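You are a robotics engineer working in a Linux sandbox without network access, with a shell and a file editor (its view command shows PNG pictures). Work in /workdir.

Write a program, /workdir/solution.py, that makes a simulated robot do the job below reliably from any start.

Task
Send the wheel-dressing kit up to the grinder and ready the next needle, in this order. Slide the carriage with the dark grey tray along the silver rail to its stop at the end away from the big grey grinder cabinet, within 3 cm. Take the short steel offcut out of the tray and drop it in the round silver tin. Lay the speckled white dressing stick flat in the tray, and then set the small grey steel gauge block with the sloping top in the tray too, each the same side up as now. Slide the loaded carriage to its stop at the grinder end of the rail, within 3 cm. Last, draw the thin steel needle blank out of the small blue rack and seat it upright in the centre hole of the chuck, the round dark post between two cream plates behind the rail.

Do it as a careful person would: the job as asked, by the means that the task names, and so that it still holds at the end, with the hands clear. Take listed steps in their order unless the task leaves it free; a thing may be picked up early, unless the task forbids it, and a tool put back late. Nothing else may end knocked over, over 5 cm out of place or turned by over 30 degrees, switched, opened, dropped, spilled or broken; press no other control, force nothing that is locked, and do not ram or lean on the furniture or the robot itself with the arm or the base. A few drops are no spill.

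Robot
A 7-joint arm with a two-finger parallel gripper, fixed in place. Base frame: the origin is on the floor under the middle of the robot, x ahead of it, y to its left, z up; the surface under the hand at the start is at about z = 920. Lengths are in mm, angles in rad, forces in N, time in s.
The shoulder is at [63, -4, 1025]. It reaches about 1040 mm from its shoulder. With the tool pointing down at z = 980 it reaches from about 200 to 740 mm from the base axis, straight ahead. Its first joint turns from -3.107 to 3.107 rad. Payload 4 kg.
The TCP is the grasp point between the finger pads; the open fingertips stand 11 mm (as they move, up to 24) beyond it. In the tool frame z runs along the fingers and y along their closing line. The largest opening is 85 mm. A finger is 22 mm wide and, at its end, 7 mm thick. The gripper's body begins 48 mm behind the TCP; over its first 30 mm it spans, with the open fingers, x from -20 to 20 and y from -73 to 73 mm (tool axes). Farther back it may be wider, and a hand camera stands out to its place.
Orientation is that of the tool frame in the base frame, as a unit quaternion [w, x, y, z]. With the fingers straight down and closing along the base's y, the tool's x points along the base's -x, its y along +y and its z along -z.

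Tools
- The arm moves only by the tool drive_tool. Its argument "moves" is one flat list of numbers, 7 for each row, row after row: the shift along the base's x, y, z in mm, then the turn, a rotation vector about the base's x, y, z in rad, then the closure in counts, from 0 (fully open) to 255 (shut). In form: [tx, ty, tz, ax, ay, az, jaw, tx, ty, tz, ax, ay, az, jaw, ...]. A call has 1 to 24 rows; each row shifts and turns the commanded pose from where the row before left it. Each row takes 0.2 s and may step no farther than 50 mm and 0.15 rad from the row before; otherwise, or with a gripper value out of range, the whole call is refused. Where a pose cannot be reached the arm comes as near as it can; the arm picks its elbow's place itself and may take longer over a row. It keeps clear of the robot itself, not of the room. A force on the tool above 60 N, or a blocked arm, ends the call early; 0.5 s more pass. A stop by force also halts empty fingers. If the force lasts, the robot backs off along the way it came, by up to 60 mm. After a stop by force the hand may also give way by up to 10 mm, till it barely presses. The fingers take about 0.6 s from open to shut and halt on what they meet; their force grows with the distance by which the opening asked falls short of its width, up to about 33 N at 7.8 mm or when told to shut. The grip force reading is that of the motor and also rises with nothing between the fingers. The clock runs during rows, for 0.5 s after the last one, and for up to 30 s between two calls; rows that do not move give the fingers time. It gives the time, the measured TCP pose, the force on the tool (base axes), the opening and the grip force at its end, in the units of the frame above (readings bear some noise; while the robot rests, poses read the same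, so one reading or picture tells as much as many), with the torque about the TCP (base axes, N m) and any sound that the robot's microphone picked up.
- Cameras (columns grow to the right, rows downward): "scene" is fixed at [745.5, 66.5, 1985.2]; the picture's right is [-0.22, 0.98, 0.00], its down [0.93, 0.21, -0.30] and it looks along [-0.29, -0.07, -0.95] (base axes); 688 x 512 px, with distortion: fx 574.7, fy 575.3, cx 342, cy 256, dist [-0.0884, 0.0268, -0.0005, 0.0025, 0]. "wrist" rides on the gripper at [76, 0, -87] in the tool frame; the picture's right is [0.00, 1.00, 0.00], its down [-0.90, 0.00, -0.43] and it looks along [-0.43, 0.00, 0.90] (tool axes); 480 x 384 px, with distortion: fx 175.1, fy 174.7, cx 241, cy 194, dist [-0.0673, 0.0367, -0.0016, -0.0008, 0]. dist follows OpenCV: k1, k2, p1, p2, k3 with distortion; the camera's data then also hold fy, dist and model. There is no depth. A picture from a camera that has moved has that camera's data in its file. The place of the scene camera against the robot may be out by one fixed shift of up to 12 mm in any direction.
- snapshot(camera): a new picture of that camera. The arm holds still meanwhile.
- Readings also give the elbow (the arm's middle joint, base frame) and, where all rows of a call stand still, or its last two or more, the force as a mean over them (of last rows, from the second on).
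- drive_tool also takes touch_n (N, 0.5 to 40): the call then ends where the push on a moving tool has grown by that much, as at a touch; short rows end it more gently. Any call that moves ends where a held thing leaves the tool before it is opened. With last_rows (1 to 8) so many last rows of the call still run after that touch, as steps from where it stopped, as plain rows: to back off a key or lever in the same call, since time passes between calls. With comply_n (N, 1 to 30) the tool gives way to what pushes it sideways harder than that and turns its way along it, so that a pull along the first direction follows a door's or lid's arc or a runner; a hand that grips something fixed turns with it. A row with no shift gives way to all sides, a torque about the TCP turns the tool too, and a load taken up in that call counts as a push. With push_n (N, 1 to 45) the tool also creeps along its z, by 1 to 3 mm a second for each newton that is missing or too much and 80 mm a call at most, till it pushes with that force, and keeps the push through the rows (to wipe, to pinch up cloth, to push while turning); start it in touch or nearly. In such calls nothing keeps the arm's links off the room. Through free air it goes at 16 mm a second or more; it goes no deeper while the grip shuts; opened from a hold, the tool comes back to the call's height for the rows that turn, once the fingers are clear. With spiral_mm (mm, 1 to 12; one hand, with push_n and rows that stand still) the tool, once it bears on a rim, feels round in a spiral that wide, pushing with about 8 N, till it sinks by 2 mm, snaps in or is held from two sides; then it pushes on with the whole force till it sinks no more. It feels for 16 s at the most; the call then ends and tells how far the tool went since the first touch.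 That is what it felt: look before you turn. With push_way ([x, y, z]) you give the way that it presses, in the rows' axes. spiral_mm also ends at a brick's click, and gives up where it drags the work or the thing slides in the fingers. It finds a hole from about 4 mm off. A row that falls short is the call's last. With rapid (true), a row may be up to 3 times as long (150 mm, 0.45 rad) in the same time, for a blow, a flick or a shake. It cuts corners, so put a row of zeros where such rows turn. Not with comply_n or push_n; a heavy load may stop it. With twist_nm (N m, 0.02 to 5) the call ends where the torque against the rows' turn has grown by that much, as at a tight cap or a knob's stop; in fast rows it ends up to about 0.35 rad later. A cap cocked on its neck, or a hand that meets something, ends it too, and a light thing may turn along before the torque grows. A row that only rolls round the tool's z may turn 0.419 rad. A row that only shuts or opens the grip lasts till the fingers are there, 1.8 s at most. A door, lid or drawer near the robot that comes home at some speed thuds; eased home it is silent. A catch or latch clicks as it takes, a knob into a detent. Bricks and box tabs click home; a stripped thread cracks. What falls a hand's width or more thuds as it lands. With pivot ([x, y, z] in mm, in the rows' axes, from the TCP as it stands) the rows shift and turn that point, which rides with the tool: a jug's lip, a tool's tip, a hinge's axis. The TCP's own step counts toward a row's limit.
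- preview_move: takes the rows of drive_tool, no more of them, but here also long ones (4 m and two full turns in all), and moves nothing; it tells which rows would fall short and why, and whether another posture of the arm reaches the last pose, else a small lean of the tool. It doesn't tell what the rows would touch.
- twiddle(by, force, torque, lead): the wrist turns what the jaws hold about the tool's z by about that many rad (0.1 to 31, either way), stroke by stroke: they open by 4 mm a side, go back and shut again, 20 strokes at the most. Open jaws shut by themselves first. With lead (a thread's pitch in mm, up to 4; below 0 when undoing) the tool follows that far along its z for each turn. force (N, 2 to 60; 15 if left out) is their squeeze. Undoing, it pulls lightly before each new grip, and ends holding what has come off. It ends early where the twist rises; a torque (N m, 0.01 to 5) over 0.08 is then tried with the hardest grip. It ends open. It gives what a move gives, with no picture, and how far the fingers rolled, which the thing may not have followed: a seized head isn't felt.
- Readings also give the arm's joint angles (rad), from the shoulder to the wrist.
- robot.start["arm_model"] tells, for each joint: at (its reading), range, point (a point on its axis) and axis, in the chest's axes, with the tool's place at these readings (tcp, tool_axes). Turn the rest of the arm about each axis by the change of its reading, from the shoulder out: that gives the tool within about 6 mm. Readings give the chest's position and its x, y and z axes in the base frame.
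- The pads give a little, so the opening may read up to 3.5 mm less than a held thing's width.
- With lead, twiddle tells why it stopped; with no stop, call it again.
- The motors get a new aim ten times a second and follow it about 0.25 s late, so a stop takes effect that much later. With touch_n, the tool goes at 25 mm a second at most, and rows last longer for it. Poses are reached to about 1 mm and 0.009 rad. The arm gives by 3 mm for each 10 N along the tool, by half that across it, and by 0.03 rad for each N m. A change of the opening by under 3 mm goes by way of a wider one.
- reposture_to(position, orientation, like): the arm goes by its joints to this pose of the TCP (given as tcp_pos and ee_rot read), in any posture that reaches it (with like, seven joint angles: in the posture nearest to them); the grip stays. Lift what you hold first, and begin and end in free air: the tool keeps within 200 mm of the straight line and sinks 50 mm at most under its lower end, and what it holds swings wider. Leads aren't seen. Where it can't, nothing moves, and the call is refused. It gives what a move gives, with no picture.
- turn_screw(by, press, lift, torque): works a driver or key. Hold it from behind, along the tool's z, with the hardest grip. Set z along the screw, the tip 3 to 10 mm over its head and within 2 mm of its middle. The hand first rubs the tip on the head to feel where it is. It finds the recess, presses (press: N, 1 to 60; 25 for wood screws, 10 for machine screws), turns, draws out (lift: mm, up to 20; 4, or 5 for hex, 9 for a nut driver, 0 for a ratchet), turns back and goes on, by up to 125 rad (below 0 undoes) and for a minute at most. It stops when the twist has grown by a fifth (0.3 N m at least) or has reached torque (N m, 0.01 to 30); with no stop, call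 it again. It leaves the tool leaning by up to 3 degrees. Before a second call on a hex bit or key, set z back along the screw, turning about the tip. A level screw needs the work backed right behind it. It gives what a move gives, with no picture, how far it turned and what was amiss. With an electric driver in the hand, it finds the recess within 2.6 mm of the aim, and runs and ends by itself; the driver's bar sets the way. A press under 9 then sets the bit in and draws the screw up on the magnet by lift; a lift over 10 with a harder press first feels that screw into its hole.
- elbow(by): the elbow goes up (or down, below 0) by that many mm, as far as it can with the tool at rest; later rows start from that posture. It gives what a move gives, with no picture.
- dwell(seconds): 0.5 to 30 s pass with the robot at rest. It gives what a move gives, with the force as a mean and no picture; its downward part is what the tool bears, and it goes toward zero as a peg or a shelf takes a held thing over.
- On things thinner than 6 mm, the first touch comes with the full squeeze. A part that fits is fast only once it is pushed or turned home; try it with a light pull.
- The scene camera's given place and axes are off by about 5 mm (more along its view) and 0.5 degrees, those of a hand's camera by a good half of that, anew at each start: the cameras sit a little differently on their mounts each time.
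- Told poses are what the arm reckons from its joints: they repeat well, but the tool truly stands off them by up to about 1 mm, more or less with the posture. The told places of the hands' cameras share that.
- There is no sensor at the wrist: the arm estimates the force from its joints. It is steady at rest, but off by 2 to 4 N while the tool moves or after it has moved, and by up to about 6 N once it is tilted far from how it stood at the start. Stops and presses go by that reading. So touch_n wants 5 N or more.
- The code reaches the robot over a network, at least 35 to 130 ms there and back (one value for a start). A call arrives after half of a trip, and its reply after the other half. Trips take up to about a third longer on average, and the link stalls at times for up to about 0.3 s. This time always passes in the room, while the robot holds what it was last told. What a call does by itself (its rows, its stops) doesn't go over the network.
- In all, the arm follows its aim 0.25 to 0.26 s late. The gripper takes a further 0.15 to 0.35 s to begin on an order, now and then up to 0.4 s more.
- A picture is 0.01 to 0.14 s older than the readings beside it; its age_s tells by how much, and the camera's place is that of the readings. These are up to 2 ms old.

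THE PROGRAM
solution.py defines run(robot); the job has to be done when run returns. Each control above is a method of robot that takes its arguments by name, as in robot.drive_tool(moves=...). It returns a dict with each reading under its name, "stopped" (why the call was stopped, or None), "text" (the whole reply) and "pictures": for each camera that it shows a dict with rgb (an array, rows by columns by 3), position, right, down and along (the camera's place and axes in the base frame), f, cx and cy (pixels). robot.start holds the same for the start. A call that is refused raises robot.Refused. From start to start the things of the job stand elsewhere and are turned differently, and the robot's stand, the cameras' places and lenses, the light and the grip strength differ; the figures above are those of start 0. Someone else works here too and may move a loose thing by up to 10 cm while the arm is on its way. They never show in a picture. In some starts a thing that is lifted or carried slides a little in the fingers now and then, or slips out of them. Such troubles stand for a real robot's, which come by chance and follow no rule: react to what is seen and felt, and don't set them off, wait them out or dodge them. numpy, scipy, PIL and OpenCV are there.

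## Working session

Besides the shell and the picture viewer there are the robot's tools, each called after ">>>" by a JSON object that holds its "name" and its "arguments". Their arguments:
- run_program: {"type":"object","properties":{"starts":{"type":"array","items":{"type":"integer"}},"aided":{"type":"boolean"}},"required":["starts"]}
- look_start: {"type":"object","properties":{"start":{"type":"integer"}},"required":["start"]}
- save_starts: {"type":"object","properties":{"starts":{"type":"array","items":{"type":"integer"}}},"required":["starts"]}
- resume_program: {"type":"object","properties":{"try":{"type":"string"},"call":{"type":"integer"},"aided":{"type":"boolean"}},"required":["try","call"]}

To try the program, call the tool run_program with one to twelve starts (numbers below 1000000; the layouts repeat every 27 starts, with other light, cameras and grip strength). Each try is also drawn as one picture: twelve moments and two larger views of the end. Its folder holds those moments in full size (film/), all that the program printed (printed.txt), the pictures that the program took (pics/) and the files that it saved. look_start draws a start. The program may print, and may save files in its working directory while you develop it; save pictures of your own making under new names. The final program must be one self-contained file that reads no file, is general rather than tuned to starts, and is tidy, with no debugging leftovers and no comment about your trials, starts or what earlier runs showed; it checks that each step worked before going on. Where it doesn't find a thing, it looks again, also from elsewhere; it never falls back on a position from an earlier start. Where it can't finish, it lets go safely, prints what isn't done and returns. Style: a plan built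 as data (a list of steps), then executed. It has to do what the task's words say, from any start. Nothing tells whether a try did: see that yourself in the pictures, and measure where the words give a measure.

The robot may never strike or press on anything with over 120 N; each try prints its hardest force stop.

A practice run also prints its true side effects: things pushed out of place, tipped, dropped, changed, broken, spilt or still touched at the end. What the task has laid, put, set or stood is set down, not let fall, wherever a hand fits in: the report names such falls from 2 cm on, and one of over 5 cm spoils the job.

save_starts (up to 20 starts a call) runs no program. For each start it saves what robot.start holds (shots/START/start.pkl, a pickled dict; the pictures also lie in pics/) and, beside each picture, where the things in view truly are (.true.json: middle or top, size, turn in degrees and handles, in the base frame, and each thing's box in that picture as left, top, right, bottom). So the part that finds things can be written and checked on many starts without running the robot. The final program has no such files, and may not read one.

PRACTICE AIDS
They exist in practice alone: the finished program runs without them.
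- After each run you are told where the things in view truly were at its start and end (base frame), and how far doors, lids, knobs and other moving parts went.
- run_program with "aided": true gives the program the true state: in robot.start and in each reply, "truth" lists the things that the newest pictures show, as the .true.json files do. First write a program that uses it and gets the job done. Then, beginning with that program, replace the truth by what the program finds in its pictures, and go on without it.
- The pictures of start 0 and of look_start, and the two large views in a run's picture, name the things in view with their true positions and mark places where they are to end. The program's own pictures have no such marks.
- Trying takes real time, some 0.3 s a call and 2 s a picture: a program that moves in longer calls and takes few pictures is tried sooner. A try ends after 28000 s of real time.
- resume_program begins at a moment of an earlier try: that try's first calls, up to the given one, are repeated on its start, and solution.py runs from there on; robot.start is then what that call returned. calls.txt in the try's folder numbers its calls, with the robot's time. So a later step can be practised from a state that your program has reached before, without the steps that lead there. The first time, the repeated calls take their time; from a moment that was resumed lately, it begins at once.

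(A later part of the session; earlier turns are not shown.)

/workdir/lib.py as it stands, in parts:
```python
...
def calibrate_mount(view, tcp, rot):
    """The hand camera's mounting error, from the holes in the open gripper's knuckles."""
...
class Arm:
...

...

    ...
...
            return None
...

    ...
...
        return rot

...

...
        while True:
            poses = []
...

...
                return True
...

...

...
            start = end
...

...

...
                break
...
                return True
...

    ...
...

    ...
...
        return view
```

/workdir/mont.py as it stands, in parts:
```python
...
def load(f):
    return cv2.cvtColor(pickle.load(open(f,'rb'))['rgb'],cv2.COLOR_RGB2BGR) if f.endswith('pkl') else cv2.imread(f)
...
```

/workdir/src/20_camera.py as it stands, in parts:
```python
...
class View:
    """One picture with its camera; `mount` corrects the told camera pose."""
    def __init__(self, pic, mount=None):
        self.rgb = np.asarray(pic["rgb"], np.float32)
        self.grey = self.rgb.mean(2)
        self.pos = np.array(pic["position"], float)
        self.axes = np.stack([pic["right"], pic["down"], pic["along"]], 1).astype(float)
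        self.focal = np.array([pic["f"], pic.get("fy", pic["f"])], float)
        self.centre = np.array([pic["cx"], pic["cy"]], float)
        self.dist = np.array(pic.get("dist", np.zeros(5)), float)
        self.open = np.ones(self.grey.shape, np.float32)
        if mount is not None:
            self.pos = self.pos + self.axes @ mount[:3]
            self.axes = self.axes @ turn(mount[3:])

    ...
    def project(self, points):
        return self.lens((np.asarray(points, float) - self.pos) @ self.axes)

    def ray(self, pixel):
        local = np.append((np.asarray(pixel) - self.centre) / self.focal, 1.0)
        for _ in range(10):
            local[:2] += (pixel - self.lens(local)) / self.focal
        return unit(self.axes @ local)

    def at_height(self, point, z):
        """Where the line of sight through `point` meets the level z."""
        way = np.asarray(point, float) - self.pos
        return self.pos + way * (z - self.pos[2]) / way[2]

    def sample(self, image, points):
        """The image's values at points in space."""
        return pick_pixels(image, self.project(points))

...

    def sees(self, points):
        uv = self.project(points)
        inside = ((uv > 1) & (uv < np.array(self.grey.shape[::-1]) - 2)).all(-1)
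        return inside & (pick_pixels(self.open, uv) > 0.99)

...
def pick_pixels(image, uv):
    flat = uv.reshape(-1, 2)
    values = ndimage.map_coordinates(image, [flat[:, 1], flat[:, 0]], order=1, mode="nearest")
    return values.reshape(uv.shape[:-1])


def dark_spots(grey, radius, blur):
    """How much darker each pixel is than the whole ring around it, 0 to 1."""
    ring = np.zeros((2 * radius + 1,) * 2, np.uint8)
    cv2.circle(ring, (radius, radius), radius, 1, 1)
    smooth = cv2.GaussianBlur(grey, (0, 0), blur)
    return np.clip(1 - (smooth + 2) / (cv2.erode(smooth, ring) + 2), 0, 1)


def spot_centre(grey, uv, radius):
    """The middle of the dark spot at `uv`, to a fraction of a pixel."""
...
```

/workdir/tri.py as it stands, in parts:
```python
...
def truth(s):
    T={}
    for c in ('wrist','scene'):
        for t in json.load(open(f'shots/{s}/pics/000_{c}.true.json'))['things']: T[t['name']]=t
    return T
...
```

View /workdir/v/a.png

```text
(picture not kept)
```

```bash
cd /workdir
cat > src/00_head.py <<'E'
"""Send the wheel-dressing kit up to the grinder and seat the next needle.

The job is the list PLAN at the end of this file: each step has an action and a check.
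Lengths are in mm, angles in rad, forces in N.
"""
from collections import namedtuple
from itertools import product

import cv2
import numpy as np
from scipy import ndimage
from scipy.optimize import least_squares
from scipy.spatial.transform import Rotation

# ---------------------------------------------------------------- dimensions

BENCH = 920.0

# The machine, in the rail's frame: x across the rail from its middle, away from the
# robot; y along the rail from the chuck, away from the grinder.
RAIL_TOP = BENCH + 32
RAIL_HALF = 31.0
RAIL_ENDS = (-660.0, 310.0)
AWAY, TO_GRINDER = 1, -1
STOPS = {AWAY: 83.0, TO_GRINDER: -517.0}
TRAY_X = -6.7
TRAY_FLOOR = BENCH + 64
TRAY_RIM = BENCH + 73
TRAY_INNER = np.array([52.0, 114.0])
TRAY_OUTER = np.array([56.0, 118.0])
CHUCK_X = 97.3
CHUCK_TOP = BENCH + 119
BORE_FLOOR = BENCH + 80
PLATE_Y = 55.0
PLATE_TOP = BENCH + 124

# Loose things. `face` is the mean height of the top face.
Shape = namedtuple("Shape", "name length width height face")
RACK = Shape("rack", 100, 40, 45, 45)
TIN = Shape("tin", 80, 80, 50, 50)
STICK = Shape("dressing stick", 150, 25, 25, 25)
CARDS = Shape("card pack", 85, 20, 70, 70)
BLOCK = Shape("gauge block", 60, 30, 24, 18)
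OFFCUT = Shape("offcut", 40, 5, 5, 4)
NEEDLE = Shape("needle", 120, 3, 3, 2)
RACK_HOLES = (-36.0, -12.0, 12.0, 36.0)
RACK_DEPTH = 39.0

# The hand, in the tool's frame.
KNUCKLE_HOLES = np.array([[19.5, side * y, z] for side in (-1, 1)
                          for y, z in ((29.58, -57.19), (23.97, -63.78))])
MOUNT_PLAY = np.array([1.7, 1.7, 3.3, 0.005, 0.005, 0.005])
FINGER_HALF = 11.0
FINGER_THICK = 7.0
WIDE_OPEN = 85.0

TRAVEL_Z = BENCH + 185
UP = np.array([0.0, 0.0, 1.0])


class Setback(Exception):
    """A step went wrong; it may be tried again."""


E
cat > src/10_geometry.py <<'E'
# ---------------------------------------------------------------- geometry

def unit(vector):
    return vector / np.linalg.norm(vector)


def turn(rotvec):
    return Rotation.from_rotvec(rotvec).as_matrix()


def rotvec(rot):
    return Rotation.from_matrix(rot).as_rotvec()


def heading(yaw):
    return np.array([np.cos(yaw), np.sin(yaw), 0.0])


def wrap(angle, period=2 * np.pi):
    return (angle + period / 2) % period - period / 2


def lattice(*axes):
    return np.stack(np.meshgrid(*axes, indexing="ij"), -1).reshape(-1, len(axes)).astype(float)


def spread(low, high, step):
    return np.linspace(low, high, int(np.ceil(abs(high - low) / step)) + 1)


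def at_level(point, z):
    return np.array([point[0], point[1], z], float)


def tool_rot(yaw, pitch=0.0, cant=0.0):
    """Fingers down, the camera towards `yaw`; `pitch` leans the hand to the camera's side."""
    return turn(UP * yaw) @ turn([cant, 0, 0]) @ turn([0, pitch, 0]) @ np.diag([1.0, -1.0, -1.0])


class Frame:
    """A level frame: an origin, and a turn about the vertical."""

    def __init__(self, origin, yaw):
        self.origin = np.array(origin, float)
        self.yaw = float(yaw)
        self.axes = turn(UP * yaw)

    def to_base(self, local):
        return self.origin + np.asarray(local, float) @ self.axes.T

    def to_local(self, points):
        return (np.asarray(points, float) - self.origin) @ self.axes


class Thing(Frame):
    """A loose thing: the origin is the middle of its foot, x runs along its length."""

    def __init__(self, shape, origin, yaw, score=1.0):
        super().__init__(origin, yaw)
        self.shape = shape
        self.score = score

    def points(self, step=6.0, grow=0.0):
        x, y = self.shape.length / 2 + grow, self.shape.width / 2 + grow
        return self.to_base(lattice(spread(-x, x, step), spread(-y, y, step), [0, self.shape.height]))

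    def columns(self):
        shape, top = self.shape, self.origin[2] + self.shape.height
        x, y = shape.length / 2, shape.width / 2
        if shape is TIN:
            return [Column(self, (0, 0), (0, 0), top, x)]
        body = Column(self, (-x, x), (-y, y), top, 9 if shape is CARDS else 0)
        if shape is not RACK:
            return [body]
        needles = Column(self, (RACK_HOLES[0], RACK_HOLES[-1]), (0, 0), top + NEEDLE.length - RACK_DEPTH, 6)
        return [body, needles]


# An obstacle: a rectangle in a frame, grown by `margin`, solid up to `top`.
Column = namedtuple("Column", "frame xs ys top margin", defaults=[0])
# A level place to search: a rectangle in the rail's frame.
Zone = namedtuple("Zone", "xs ys floor")


def clearance(points, columns):
    """The least distance between the points and the obstacles; below 0 inside one."""
    least = np.inf
    for column in columns:
        limits = np.array([column.xs, column.ys], float)
        out = abs(column.frame.to_local(points)[:, :2] - limits.mean(1)) - np.ptp(limits, axis=1) / 2
        beside = np.linalg.norm(np.maximum(out, 0), axis=1) + np.minimum(out.max(1), 0) - column.margin
        above = points[:, 2] - column.top
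        gaps = np.where((beside > 0) & (above > 0), np.hypot(beside, above), np.maximum(beside, above))
        least = min(least, gaps.min())
    return least


def finger_reach(width):
    """How far the fingertips stand beyond the TCP at this opening."""
    return float(np.interp(width, [0, 18, 30, 42, 55, 65, 85], [23.7, 24, 23.3, 22, 20, 17.8, 11]))


def hand_boxes(width):
    """The hand as boxes (x, y and z ranges) in the tool's frame; the first ones are in its camera's view."""
    tip, pad = finger_reach(width), width / 2
    finger = [((-11, 11), (pad, pad + FINGER_THICK), (tip - 40, tip)),
              ((-9, 9), (pad, pad + 14), (tip - 40, tip - 22)),
              ((-14, 14), (pad, pad + 31), (tip - 62, tip - 42)),
              ((-20, 20), (pad / 2, pad + 14), (-75, tip - 42)),
              ((-14, 14), (pad / 2, pad / 2 + 50), (-75, tip - 62)),
              ((-14, 14), (30, 64 + pad / 5), (-95, tip - 80))]
    mirrored = [(xs, (-ys[1], -ys[0]), zs) for xs, ys, zs in finger]
    palm = [((-30, 30), (-40, 40), (-95, -68))]
    behind = [((-42, 42), (-42, 42), (-330, -95)),
              ((40, 92), (-20, 20), (-115, -78)),
              ((40, 85), (-47, 47), (-190, -140))]
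    return finger + mirrored + palm, behind


def hand_points(width):
    near, behind = hand_boxes(width)
    return np.vstack([lattice(*[spread(*span, step) for span in box])
                      for boxes, step in ((near, 9), (behind, 16)) for box in boxes])


E
cat > src/40_arm.py <<'E'
# ---------------------------------------------------------------- the arm

class Arm:
    """Moves, grip and pictures, on top of the robot's controls."""

    def __init__(self, robot):
        self.robot = robot
        self.reading = start = robot.start
        self.jaw = 0
        self.held = None
        self.mount = None
        joints = np.array(start["arm_model"]["point"], float)
        self.shoulder = np.array(start["chest position"]) + at_level(joints[0], joints[1][2])
        self.upper = np.linalg.norm(joints[3] - joints[1])
        self.fore = np.linalg.norm(joints[5] - joints[3])
        self.hand = np.linalg.norm(start["arm_model"]["tcp"] - joints[5])
        self.eye = self.rot.T @ (np.array(start["pictures"]["wrist"]["position"]) - self.pos)

    @property
    def pos(self):
        return np.array(self.reading["tcp_pos"], float)

    @property
    def rot(self):
        return Rotation.from_quat(np.roll(self.reading["ee_rot"], -1)).as_matrix()

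    @property
    def width(self):
        return float(self.reading["width"])

    def bearing(self, pos):
        return np.arctan2(pos[1] - self.shoulder[1], pos[0] - self.shoulder[0])

    def posture(self, pos, rot):
        """The joint angles that give this pose with the elbow up, or None if it is too far or near."""
        wrist = pos - self.hand * rot[:, 2] - self.shoulder
        out = np.hypot(wrist[0], wrist[1])
        cosine = (wrist @ wrist - self.upper ** 2 - self.fore ** 2) / (2 * self.upper * self.fore)
        if abs(cosine) > 1 or out < 90:
            return None
        bend = np.arccos(cosine)
        lift = np.arctan2(out, wrist[2]) - np.arctan2(self.fore * np.sin(bend), self.upper + self.fore * cosine)
        swivel = np.arctan2(wrist[1], wrist[0])
        side = heading(swivel + np.pi / 2)
        forearm = turn(side * (lift + bend)) @ UP
        hinge = unit(np.cross(forearm, rot[:, 2]))
        twist = np.arctan2(np.cross(hinge, side) @ forearm, hinge @ side)
        roll = np.arctan2(rot[:, 0] @ hinge, -rot[:, 1] @ hinge)
        return np.array([swivel, lift, 0.0, bend, twist, np.arccos(forearm @ rot[:, 2]), roll])

    def reaches(self, pos, rot):
        q = self.posture(pos, rot)
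        return q is not None and 0.3 < q[3] < 2.45 and q[5] < 1.97 and abs(q[6]) < 2.85

    def leaned(self, pos, rot):
        """`rot`, with the fingers swung outwards as far as it takes to reach `pos`."""
        axis = heading(self.bearing(pos) - np.pi / 2)
        for lean in np.arange(0, 0.9, 0.04):
            if self.reaches(pos, turn(axis * lean) @ rot):
                return turn(axis * lean) @ rot
        return rot

    def attitude(self, pos, rot):
        """The tool's lean (two numbers) and roll, as seen along the arm."""
        local = turn(-UP * self.bearing(pos)) @ rot @ tool_rot(0).T
        lean = np.cross(UP, local[:, 2]) / np.sinc(np.arccos(min(local[2, 2], 1.0)) / np.pi)
        rest = turn(-lean) @ local
        return np.array([lean[0], lean[1], np.arctan2(rest[1, 0], rest[0, 0])])

    def line(self, start, end, step=40.0):
        """Poses a row apart on a straight line; the wrist rolls the way that its joint allows."""
        first, last = self.attitude(*start), self.attitude(*end)
        count = max(1, int(np.ceil(np.linalg.norm(end[0] - start[0]) / step)))
        while True:
            poses = []
            for part in np.linspace(0, 1, count + 1):
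                pos = start[0] + part * (end[0] - start[0])
                lean_x, lean_y, roll = first + part * (last - first)
                poses.append((pos, turn(UP * self.bearing(pos)) @ turn([lean_x, lean_y, 0]) @ tool_rot(roll)))
            if all(np.linalg.norm(rotvec(b[1] @ a[1].T)) < 0.145 for a, b in zip(poses, poses[1:])):
                return poses
            count += 1 + count // 8

    def drive(self, steps, **options):
        """Run rows (shift and turn); True if something stopped them."""
        for first in range(0, len(steps), 24):
            moves = [float(value) for step in steps[first:first + 24] for value in (*step, self.jaw)]
            self.reading = self.robot.drive_tool(moves=moves, **options)
            self.check_hold()
            if self.reading["stopped"]:
                return True
        return False

    def check_hold(self):
        if self.held and self.width < self.held.width * 0.5:
            name, self.held = self.held.shape.name, None
            raise Setback(f"the {name} slipped out of the fingers")

    def follow(self, *waypoints, step=40.0):
        """Go through the poses on straight lines."""
        steps, start = [], (self.pos, self.rot)
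        for end in waypoints:
            poses = self.line(start, end, step)
            steps += [np.r_[b[0] - a[0], rotvec(b[1] @ a[1].T)] for a, b in zip(poses, poses[1:])]
            steps.append(np.zeros(6))
            start = end
        if self.drive(steps) or np.linalg.norm(self.pos - start[0]) > 8:
            raise Setback("the arm did not get where it was sent")

    def shift(self, delta, step=25.0, touch=None):
        """Move without turning; with `touch`, end at a touch. True if it ended early."""
        count = max(1, int(np.ceil(np.linalg.norm(delta) / step)))
        options = {"touch_n": touch} if touch else {}
        return self.drive([np.r_[np.asarray(delta) / count, 0, 0, 0]] * count, **options)

    def lower(self, z, step=5.0, touch=8.0):
        """Go down to the height z; True if something is in the way, felt twice."""
        while self.shift(UP * (z - self.pos[2]), step, touch):
            height = self.pos[2]
            if height < z + 0.5:
                break
            if self.shift(UP * max(z - height, -6.0), 1.0, touch) and height - self.pos[2] < 2:
                return True
        return self.pos[2] > z + 1.5

    def open_to(self, width):
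        self.held = None
        self.jaw = round(float(np.interp(width, [0, 1, 18, 42, 64.8, WIDE_OPEN], [255, 248, 200, 130, 60, 0])))
        if abs(self.width - width) > 1:
            self.drive([np.zeros(6)] * 3)

    def shut(self):
        self.jaw = 255
        self.drive([np.zeros(6)] * 4)

    def unwind(self, pos, rot):
        """Go by the joints to this pose, with the elbow up."""
        self.reading = self.robot.reposture_to(
            position=pos.tolist(), orientation=np.roll(Rotation.from_matrix(rot).as_quat(), 1).tolist(),
            like=self.posture(pos, rot).tolist())

    def raise_elbow(self):
        wrist = self.pos - self.hand * self.rot[:, 2]
        aside = (np.array(self.reading["elbow"]) - self.shoulder) @ heading(self.bearing(wrist) + np.pi / 2)
        if abs(aside) > 75:
            self.reading = self.robot.elbow(by=100)
            self.check_hold()

    def scene_view(self):
        return View(self.robot.snapshot(camera="scene")["pictures"]["scene"])

    def hand_view(self):
        """A picture from the hand, with the gripper masked out."""
        view = View(self.robot.snapshot(camera="wrist")["pictures"]["wrist"], self.mount)
        for box in hand_boxes(self.width)[0]:
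            view.hide(self.pos + lattice(*[spread(*span, 15) for span in box]) @ self.rot.T)
        return view


E
python3 - <<'E'
s=open('/workdir/src/20_camera.py').read()
s=s.replace("        self.tool = None\n","")
s=s.replace('''    def sees(self''','''    def hide(self, points):
        """Mask out the convex body with these points."""
        hull = cv2.convexHull(np.round(self.project(points)).astype(np.int32))
        cv2.fillConvexPoly(self.open, hull, 0)
        cv2.polylines(self.open, [hull], True, 0, 3)

    def sees(self''')
open('/workdir/src/20_camera.py','w').write(s)
E
cat > src/30_find.py <<'E'
# ---------------------------------------------------------------- finding things in a picture

def rail_samples(view, frame, xs, ys, image):
    """The image on a grid at the rail's height; NaN where it is not seen."""
    points = frame.to_base(lattice(xs, ys, [RAIL_TOP])).reshape(len(xs), len(ys), 3)
    return np.where(view.sees(points), view.sample(image, points), np.nan)


def find_rail(view):
    """A frame on the long bright band of the rail's width, or None."""
    tone, xs, ys = view.tone(1.0), np.arange(250.0, 1000, 3), np.arange(-900.0, 900, 15)
    best, most = None, 20
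    for yaw in np.radians(np.arange(-40, 40.1, 1.0)):
        grid = rail_samples(view, Frame(np.zeros(3), yaw), xs, ys, tone)
        inside = np.min([np.roll(grid, k, 0) for k in (-9, 0, 9)], 0)
        outside = np.max([np.roll(grid, k, 0) for k in (-13, 15)], 0)
        votes = np.nansum(np.clip(inside - outside, 0, 1.2), 1)
        if votes.max() > most:
            best, most = Frame(heading(yaw) * xs[votes.argmax()], yaw), votes.max()
    return best


def refine_rail(views, rail):
    """Fit the frame to the rail's far edge, as the hand's camera sees it."""
    xs, ys = RAIL_HALF + np.arange(-35, 35, 0.25), spread(RAIL_ENDS[0] + 40, RAIL_ENDS[1] - 40, 6)
    edge = []
    for view in views:
        grid = rail_samples(view, rail, xs, ys, cv2.GaussianBlur(view.grey, (0, 0), 0.7))
        fall = np.nan_to_num(grid[:-12] - grid[12:])
        good = (fall.max(0) > 35) & (abs(ys - rail.to_local(view.pos)[1]) < 200) & ~np.isnan(grid).any(0)
        edge += list(zip(xs[fall.argmax(0) + 6][good], ys[good]))
    if len(edge) < 30:
        return None
    x, y = np.array(edge).T
    offset, slope = least_squares(lambda line: line[0] + line[1] * y - x, [np.median(x), 0], loss="soft_l1").x
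    if np.median(abs(offset + slope * y - x)) > 2:
        return None
    return Frame(rail.to_base([offset - RAIL_HALF, 0, 0]), rail.yaw - np.arctan(slope))


def find_chuck(view, rail, reach):
    """The rail's frame, moved along to the middle of the two cream plates, or None."""
    tone, ys = view.tone(1.0), np.arange(-reach, reach, 1.0)

    def shade(offsets, percent):
        local = lattice(CHUCK_X + np.linspace(-25, 25, 7), offsets, [PLATE_TOP])
        points = rail.to_base(local + ys[:, None, None] * [0, 1, 0])
        return np.percentile(np.where(view.sees(points), view.sample(tone, points), np.nan), percent, axis=1)

    scores = []
    for middle in (-PLATE_Y, PLATE_Y):
        beside = np.fmin(shade([middle - 12], 50), shade([middle + 12], 50))
        scores.append(shade([middle - 4, middle, middle + 4], 15) - beside)
    scores = np.nan_to_num(np.min(scores, 0))
    if scores.max() < 0.6:
        return None
    return Frame(rail.to_base([0, ys[scores.argmax()], 0]), rail.yaw)


def find_tray(view, rail):
    """Where along the rail the tray's middle is, from the stretch of rail that it hides, or None."""
    ys = np.arange(RAIL_ENDS[0] + 5, RAIL_ENDS[1] - 5, 0.5)
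    shade = np.median(rail_samples(view, rail, np.linspace(-15, 20, 5), ys, view.grey), 0)
    eye = rail.to_local(view.pos)
    shade[abs(ys - eye[1]) > 1.3 * (eye[2] - RAIL_TOP)] = np.nan
    if np.isfinite(shade).sum() < 200:
        return None
    dim, bright = np.nanpercentile(shade, [10, 95])
    dark = np.nan_to_num(np.clip((0.6 * dim + 0.4 * bright - shade) / 20, -1, 1))
    total = np.cumsum(dark) * 0.5
    stretch = (eye[2] - RAIL_TOP) / (eye[2] - TRAY_RIM)
    low, high = ys - TRAY_OUTER[1], ys + TRAY_OUTER[1]
    low = np.minimum(low, eye[1] + (low - eye[1]) * stretch)
    high = np.maximum(high, eye[1] + (high - eye[1]) * stretch)

    def darkness(start, end):
        return np.interp(end, ys, total) - np.interp(start, ys, total)

    ends = np.array([darkness(low, low + 12) - darkness(low - 12, low),
                     darkness(high - 12, high) - darkness(high, high + 12)])
    best = np.argmax(darkness(low, high) + ends.sum(0))
    if bright < 1.5 * dim or darkness(low, high)[best] < 50 or ends[:, best].max() < 14:
        return None
    return ys[best]


def find_bore(view, guess):
    """The mouth of the chuck's centre hole, near `guess`, or None."""
    radius = int(round(4.5 * view.focal[0] / np.linalg.norm(guess - view.pos))) + 1
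    offsets = lattice(spread(-8, 8, 0.5), spread(-8, 8, 0.5), [0])
    points = guess + offsets[np.linalg.norm(offsets, axis=1) <= 8]
    scores = view.sample(dark_spots(view.grey, radius, 1.0), points)
    if scores.max() < 0.2:
        return None
    pixel = spot_centre(cv2.GaussianBlur(view.grey, (0, 0), 0.6), view.project(points[scores.argmax()]), radius)
    return view.at_height(view.pos + view.ray(pixel), guess[2])


def outline(shape):
    """The four sides of a shape, each a list of (outward direction, points on it)."""
    if shape is TIN:
        angles = np.arange(32).reshape(4, 8) * np.pi / 16
        return [[(a, heading(a)[None] * shape.width / 2) for a in side] for side in angles]
    x, y = shape.length / 2, shape.width / 2
    along, across = spread(-0.9 * x, 0.9 * x, max(3, x / 7)), spread(-0.6 * y, 0.6 * y, y / 3)
    return [[(0, lattice([x], across, [0]))], [(np.pi, lattice([-x], across, [0]))],
            [(np.pi / 2, lattice(along, [y], [0]))], [(-np.pi / 2, lattice(along, [-y], [0]))]]


class EdgeMap:
    """A picture's edges, laid on level grids at the heights of a shape's top and foot."""

    def __init__(self, view, image, frame, zone, shape, step):
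        self.step = step
        self.border = int(np.hypot(shape.length, shape.width) / 2 / step) + 2
        self.xs, self.ys = np.arange(*zone.xs, step), np.arange(*zone.ys, step)
        xs, ys = (axis[0] + step * np.arange(-self.border, len(axis) + self.border) for axis in (self.xs, self.ys))
        eye = frame.to_local(view.pos)
        self.to_eye = np.float32(np.meshgrid(eye[0] - xs, eye[1] - ys, indexing="ij"))
        slopes = np.gradient(image)
        self.levels = []
        for z in (zone.floor + shape.face, zone.floor):
            points = frame.to_base(lattice(xs, ys, [z])).reshape(len(xs), len(ys), 3)
            uv = view.project(points)
            down, right = (pick_pixels(slope, uv) for slope in slopes)
            rise = right * np.array(np.gradient(uv[..., 0])) + down * np.array(np.gradient(uv[..., 1]))
            seen = view.sees(points)
            rise *= seen * np.hypot(down, right) / (np.hypot(*rise) + 1e-9)
            self.levels.append((np.float32(rise), np.float32(seen)))

    def falling(self, angle):
        """How clearly the picture darkens towards `angle`, 0 to 1, and where that can be seen."""
        c, s = float(np.cos(angle)), float(np.sin(angle))
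        top, foot = (-(c * x + s * y) - abs(c * y - s * x) for (x, y), _ in self.levels)
        facing = c * self.to_eye[0] + s * self.to_eye[1] > 0
        fall = np.maximum(np.maximum(top, foot * facing), 0)
        return fall / (fall + 0.06), self.levels[0][1]

    def shifted(self, grid, offset):
        i, j = self.border + np.round(offset[:2] / self.step).astype(int)
        return grid[i:i + len(self.xs), j:j + len(self.ys)]

    def match(self, shape, yaw, blind):
        """How well the outline fits at each place, 0 to 1; `blind` sides may be out of sight."""
        weakness, hidden, axes = 0, 0, turn(UP * yaw)
        for side in outline(shape):
            clear, seen, count = 0, 0, 0
            for angle, points in side:
                fall, visible = self.falling(angle + yaw)
                for offset in points @ axes.T:
                    clear = clear + self.shifted(fall, offset)
                    seen = seen + self.shifted(visible, offset)
                    count += 1
            shown = seen > 0.3 * count
            weakness = weakness + shown * (seen + 0.5) / (clear + 0.02 * count)
            hidden = hidden + ~shown
        return (hidden <= blind) * (4 - hidden) / np.maximum(weakness, 1)


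def best_fit(view, image, rail, zone, shape, step, yaws, blind):
    edges = EdgeMap(view, image, rail, zone, shape, step)
    best = None
    for yaw in [0.0] if shape is TIN else yaws:
        scores = edges.match(shape, yaw, blind)
        i, j = np.unravel_index(scores.argmax(), scores.shape)
        if best is None or scores[i, j] > best.score:
            best = Thing(shape, rail.to_base([edges.xs[i], edges.ys[j], zone.floor]), rail.yaw + yaw, scores[i, j])
    return best


def zone_around(rail, point, reach):
    x, y, z = rail.to_local(point)
    return Zone((x - reach, x + reach), (y - reach, y + reach), z)


def visible_part(view, rail, zone):
    """The part of the zone that the view shows from not too far aside, or None."""
    local = lattice(spread(*zone.xs, 10), spread(*zone.ys, 10), [zone.floor])
    way = rail.to_base(local) - view.pos
    local = local[view.sees(rail.to_base(local)) & (np.hypot(way[:, 0], way[:, 1]) < -1.3 * way[:, 2])]
    if len(local) == 0 or np.ptp(local[:, :2], axis=0).min() < 5:
        return None
    return Zone(*zip(local.min(0)[:2], local.max(0)[:2]), zone.floor)


def blueness(view):
    smooth = cv2.GaussianBlur(view.rgb, (0, 0), 0.8)
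    return np.clip(smooth[..., 2] - 1.35 * smooth[..., 0], 0, None) / 50


def find_thing(view, rail, zone, shape, blind=0):
    """The best fitting thing of this shape in the zone, or None."""
    zone = visible_part(view, rail, zone)
    if zone is None:
        return None
    image = blueness(view) if shape is RACK else view.tone(0.8)
    step = min(1.5, shape.width / 6)
    twist = 3.5 * step / shape.length
    rough = best_fit(view, image, rail, zone, shape, step, np.arange(0, np.pi, twist), blind)
    yaws = rough.yaw - rail.yaw + twist * np.linspace(-1, 1, 11)
    thing = best_fit(view, image, rail, zone_around(rail, rough.origin, 3), shape, 0.4, yaws, blind)
    return thing if thing.score > 0.3 else None


E
cat > build.py <<'E'
import glob,sys
s=''.join(open(f).read() for f in sorted(glob.glob('src/*.py'))).rstrip()+'\n'
open('lib.py','w').write(s)
for extra in sys.argv[1:]: s+='\n\n'+open(extra).read()
open('solution.py','w').write(s)
E
python3 build.py; cat > t1.py <<'E'
from lib import *
import pickle,time,sys
from tri import truth
class Rb: pass
E=[]
for s in range(120):
    d=pickle.load(open(f'shots/{s}/start.pkl','rb')); T=truth(s); k=np.array(T['index chuck bore']['top'])
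    if s in(0,5,10,20):
        r=Rb(); r.start=d; a=Arm(r); print(a.posture(a.pos,a.rot).round(2).tolist(),d['joint angles'])
    v=View(d['pictures']['scene']); t=time.time(); r=find_rail(v)
    c=r and find_chuck(v,r,700); tr=c and find_tray(v,c)
    if tr is None: print(s,r,c,tr); continue
    E.append([s,*(c.to_base([CHUCK_X,0,0])-k)[:2],np.degrees(c.yaw),tr+267,time.time()-t])
E=np.array(E); print(E.mean(0),E.std(0),E.min(0),E.max(0)); print(E[(abs(E[:,1:5])>[20,20,2,15]).any(1)])
E
python3 t1.py
```

```text
[0.62, 0.24, 0.0, 1.11, -0.0, 1.78, 2.52] [0.625, 0.244, 0.012, 1.115, -0.003, 1.78, 2.527]
[0.69, 0.05, 0.0, 1.28, 0.0, 1.81, 2.45] [0.688, 0.054, 0.0, 1.278, 0.0, 1.81, 2.456]
[0.71, 0.25, 0.0, 1.1, -0.0, 1.78, 2.43] [0.667, 0.255, -0.061, 1.101, 0.016, 1.785, 2.419]
[1.05, 0.1, 0.0, 1.16, -0.0, 1.88, 2.09] [1.052, 0.103, 0.003, 1.157, 0.0, 1.881, 2.094]
36 <lib.Frame object at 0x7fa9699dd310> None None
[59.7  0.3  1.1  0.  -6.7  0.5] [34.7  7.2  7.1  0.3  4.   0.1] [  0.  -18.8 -20.   -1.  -16.    0.4] [119.   20.3  17.    1.    3.5   0.8]
[[ 28.    3.3   5.    0.  -15.5   0.6]
 [ 44.    4.3  -5.    0.  -16.    0.8]
 [ 75.   20.3  10.    0.   -4.    0.5]]
```

```bash
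cd /workdir; cat > t2.py <<'E'
from lib import *
import pickle,time,sys
from tri import truth
N={RACK:'blue needle rack',TIN:'scrap tin',STICK:'white dressing stick',BLOCK:'angle gauge block'}
Z=Zone((-325,-55),(-640,520),BENCH)
def alltruth(s):
    T={}
    for k in range(s%27,120,27): T.update(truth(k))
    return T
if __name__=='__main__':
  out={}
  for s in range(int(sys.argv[2]),int(sys.argv[3])):
    d=pickle.load(open(f'shots/{s}/start.pkl','rb')); T=alltruth(s); k=np.array(T['index chuck bore']['top'])
    rail=Frame([k[0]-CHUCK_X,k[1],0],0)
    v=View(d['pictures'][sys.argv[1]])
    if sys.argv[1]=='wrist':
        p=np.array(d['tcp_pos']); R=Rotation.from_quat(np.roll(d['ee_rot'],-1)).as_matrix()
        v=View(d['pictures']['wrist'],calibrate_mount(v,p,R))
        for box in hand_boxes(85)[0]: v.hide(p+lattice(*[spread(*span,15) for span in box])@R.T)
        if s==0: cv2.imwrite('v/a.png',np.clip(v.rgb[...,::-1]*2+(1-v.open[...,None])*[0,0,60],0,255))
    for sh in (RACK,TIN,STICK,CARDS,BLOCK):
        t=time.time(); th=find_thing(v,rail,Z,sh); t=time.time()-t
        c=np.array(T[N[sh]]['centre']) if sh in N else k+[-283,478,0]
        if th:
            e=np.linalg.norm((th.origin-c)[:2]); out.setdefault(sh.name,[]).append((s,e,th.score,t))
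            if th.score>.45: v.hide(th.points(30,3))
  for n,a in out.items():
    a=np.array(a); g=a[:,1]<28
    print(n,'t %.1f'%a[:,3].mean(),'good',g.sum(),'err',np.median(a[g,1]).round(1),a[g,1].max().round(1) if g.any() else 0,'scores',np.sort(a[g,2]).round(2).tolist()[:6],np.median(a[g,2]).round(2),'BAD',[(int(r[0]),round(float(r[2]),2)) for r in a[~g]])
E
(python3 t2.py scene 0 27 > o1.txt 2>&1 &  python3 t2.py wrist 0 27 > o2.txt 2>&1; wait); cat o1.txt o2.txt
```

```text
rack t 1.1 good 27 err 7.5 14.5 scores [0.71, 0.76, 0.79, 0.79, 0.79, 0.79] 0.81 BAD []
tin t 0.4 good 27 err 7.5 16.6 scores [0.47, 0.58, 0.77, 0.77, 0.81, 0.81] 0.83 BAD []
dressing stick t 1.8 good 27 err 8.8 16.0 scores [0.37, 0.62, 0.66, 0.76, 0.79, 0.81] 0.83 BAD []
card pack t 0.9 good 21 err 9.5 17.4 scores [0.68, 0.69, 0.71, 0.71, 0.71, 0.72] 0.73 BAD [(0, 0.53), (4, 0.42), (10, 0.51), (11, 0.65), (25, 0.32), (26, 0.39)]
gauge block t 0.7 good 26 err 9.7 17.0 scores [0.78, 0.81, 0.82, 0.82, 0.83, 0.83] 0.85 BAD [(11, 0.34)]
[ WARN:0@0.487] global loadsave.cpp:1063 imwrite_ Unsupported depth image for selected encoder is fallbacked to CV_8U.
numpy/_core/fromnumeric.py:3860: RuntimeWarning: Mean of empty slice.
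  return _methods._mean(a, axis=axis, dtype=dtype,
numpy/_core/_methods.py:144: RuntimeWarning: invalid value encountered in scalar divide
  ret = ret.dtype.type(ret / rcount)
rack t 0.9 good 27 err 1.7 13.8 scores [0.59, 0.7, 0.71, 0.74, 0.75, 0.76] 0.83 BAD []
dressing stick t 1.4 good 22 err 2.4 6.1 scores [0.76, 0.79, 0.8, 0.81, 0.82, 0.82] 0.83 BAD [(7, 0.45), (13, 0.45), (19, 0.41), (23, 0.52), (25, 0.55)]
card pack t 0.7 good 0 err nan 0 scores [] nan BAD [(0, 0.69), (1, 0.62), (2, 0.68), (3, 0.75), (4, 0.76), (5, 0.65), (6, 0.7), (7, 0.39), (8, 0.6), (9, 0.73), (10, 0.65), (11, 0.63), (12, 0.69), (13, 0.6), (14, 0.64), (15, 0.73), (16, 0.63), (17, 0.65), (18, 0.57), (19, 0.61), (20, 0.64), (21, 0.69), (22, 0.72), (23, 0.59), (24, 0.76), (25, 0.63), (26, 0.72)]
gauge block t 0.5 good 18 err 2.8 10.8 scores [0.6, 0.64, 0.68, 0.69, 0.69, 0.73] 0.79 BAD [(1, 0.34), (9, 0.36), (13, 0.3), (18, 0.42), (19, 0.35), (25, 0.44)]
tin t 0.4 good 22 err 1.8 5.8 scores [0.65, 0.79, 0.79, 0.8, 0.8, 0.8] 0.82 BAD [(18, 0.36), (20, 0.33), (26, 0.36)]
```

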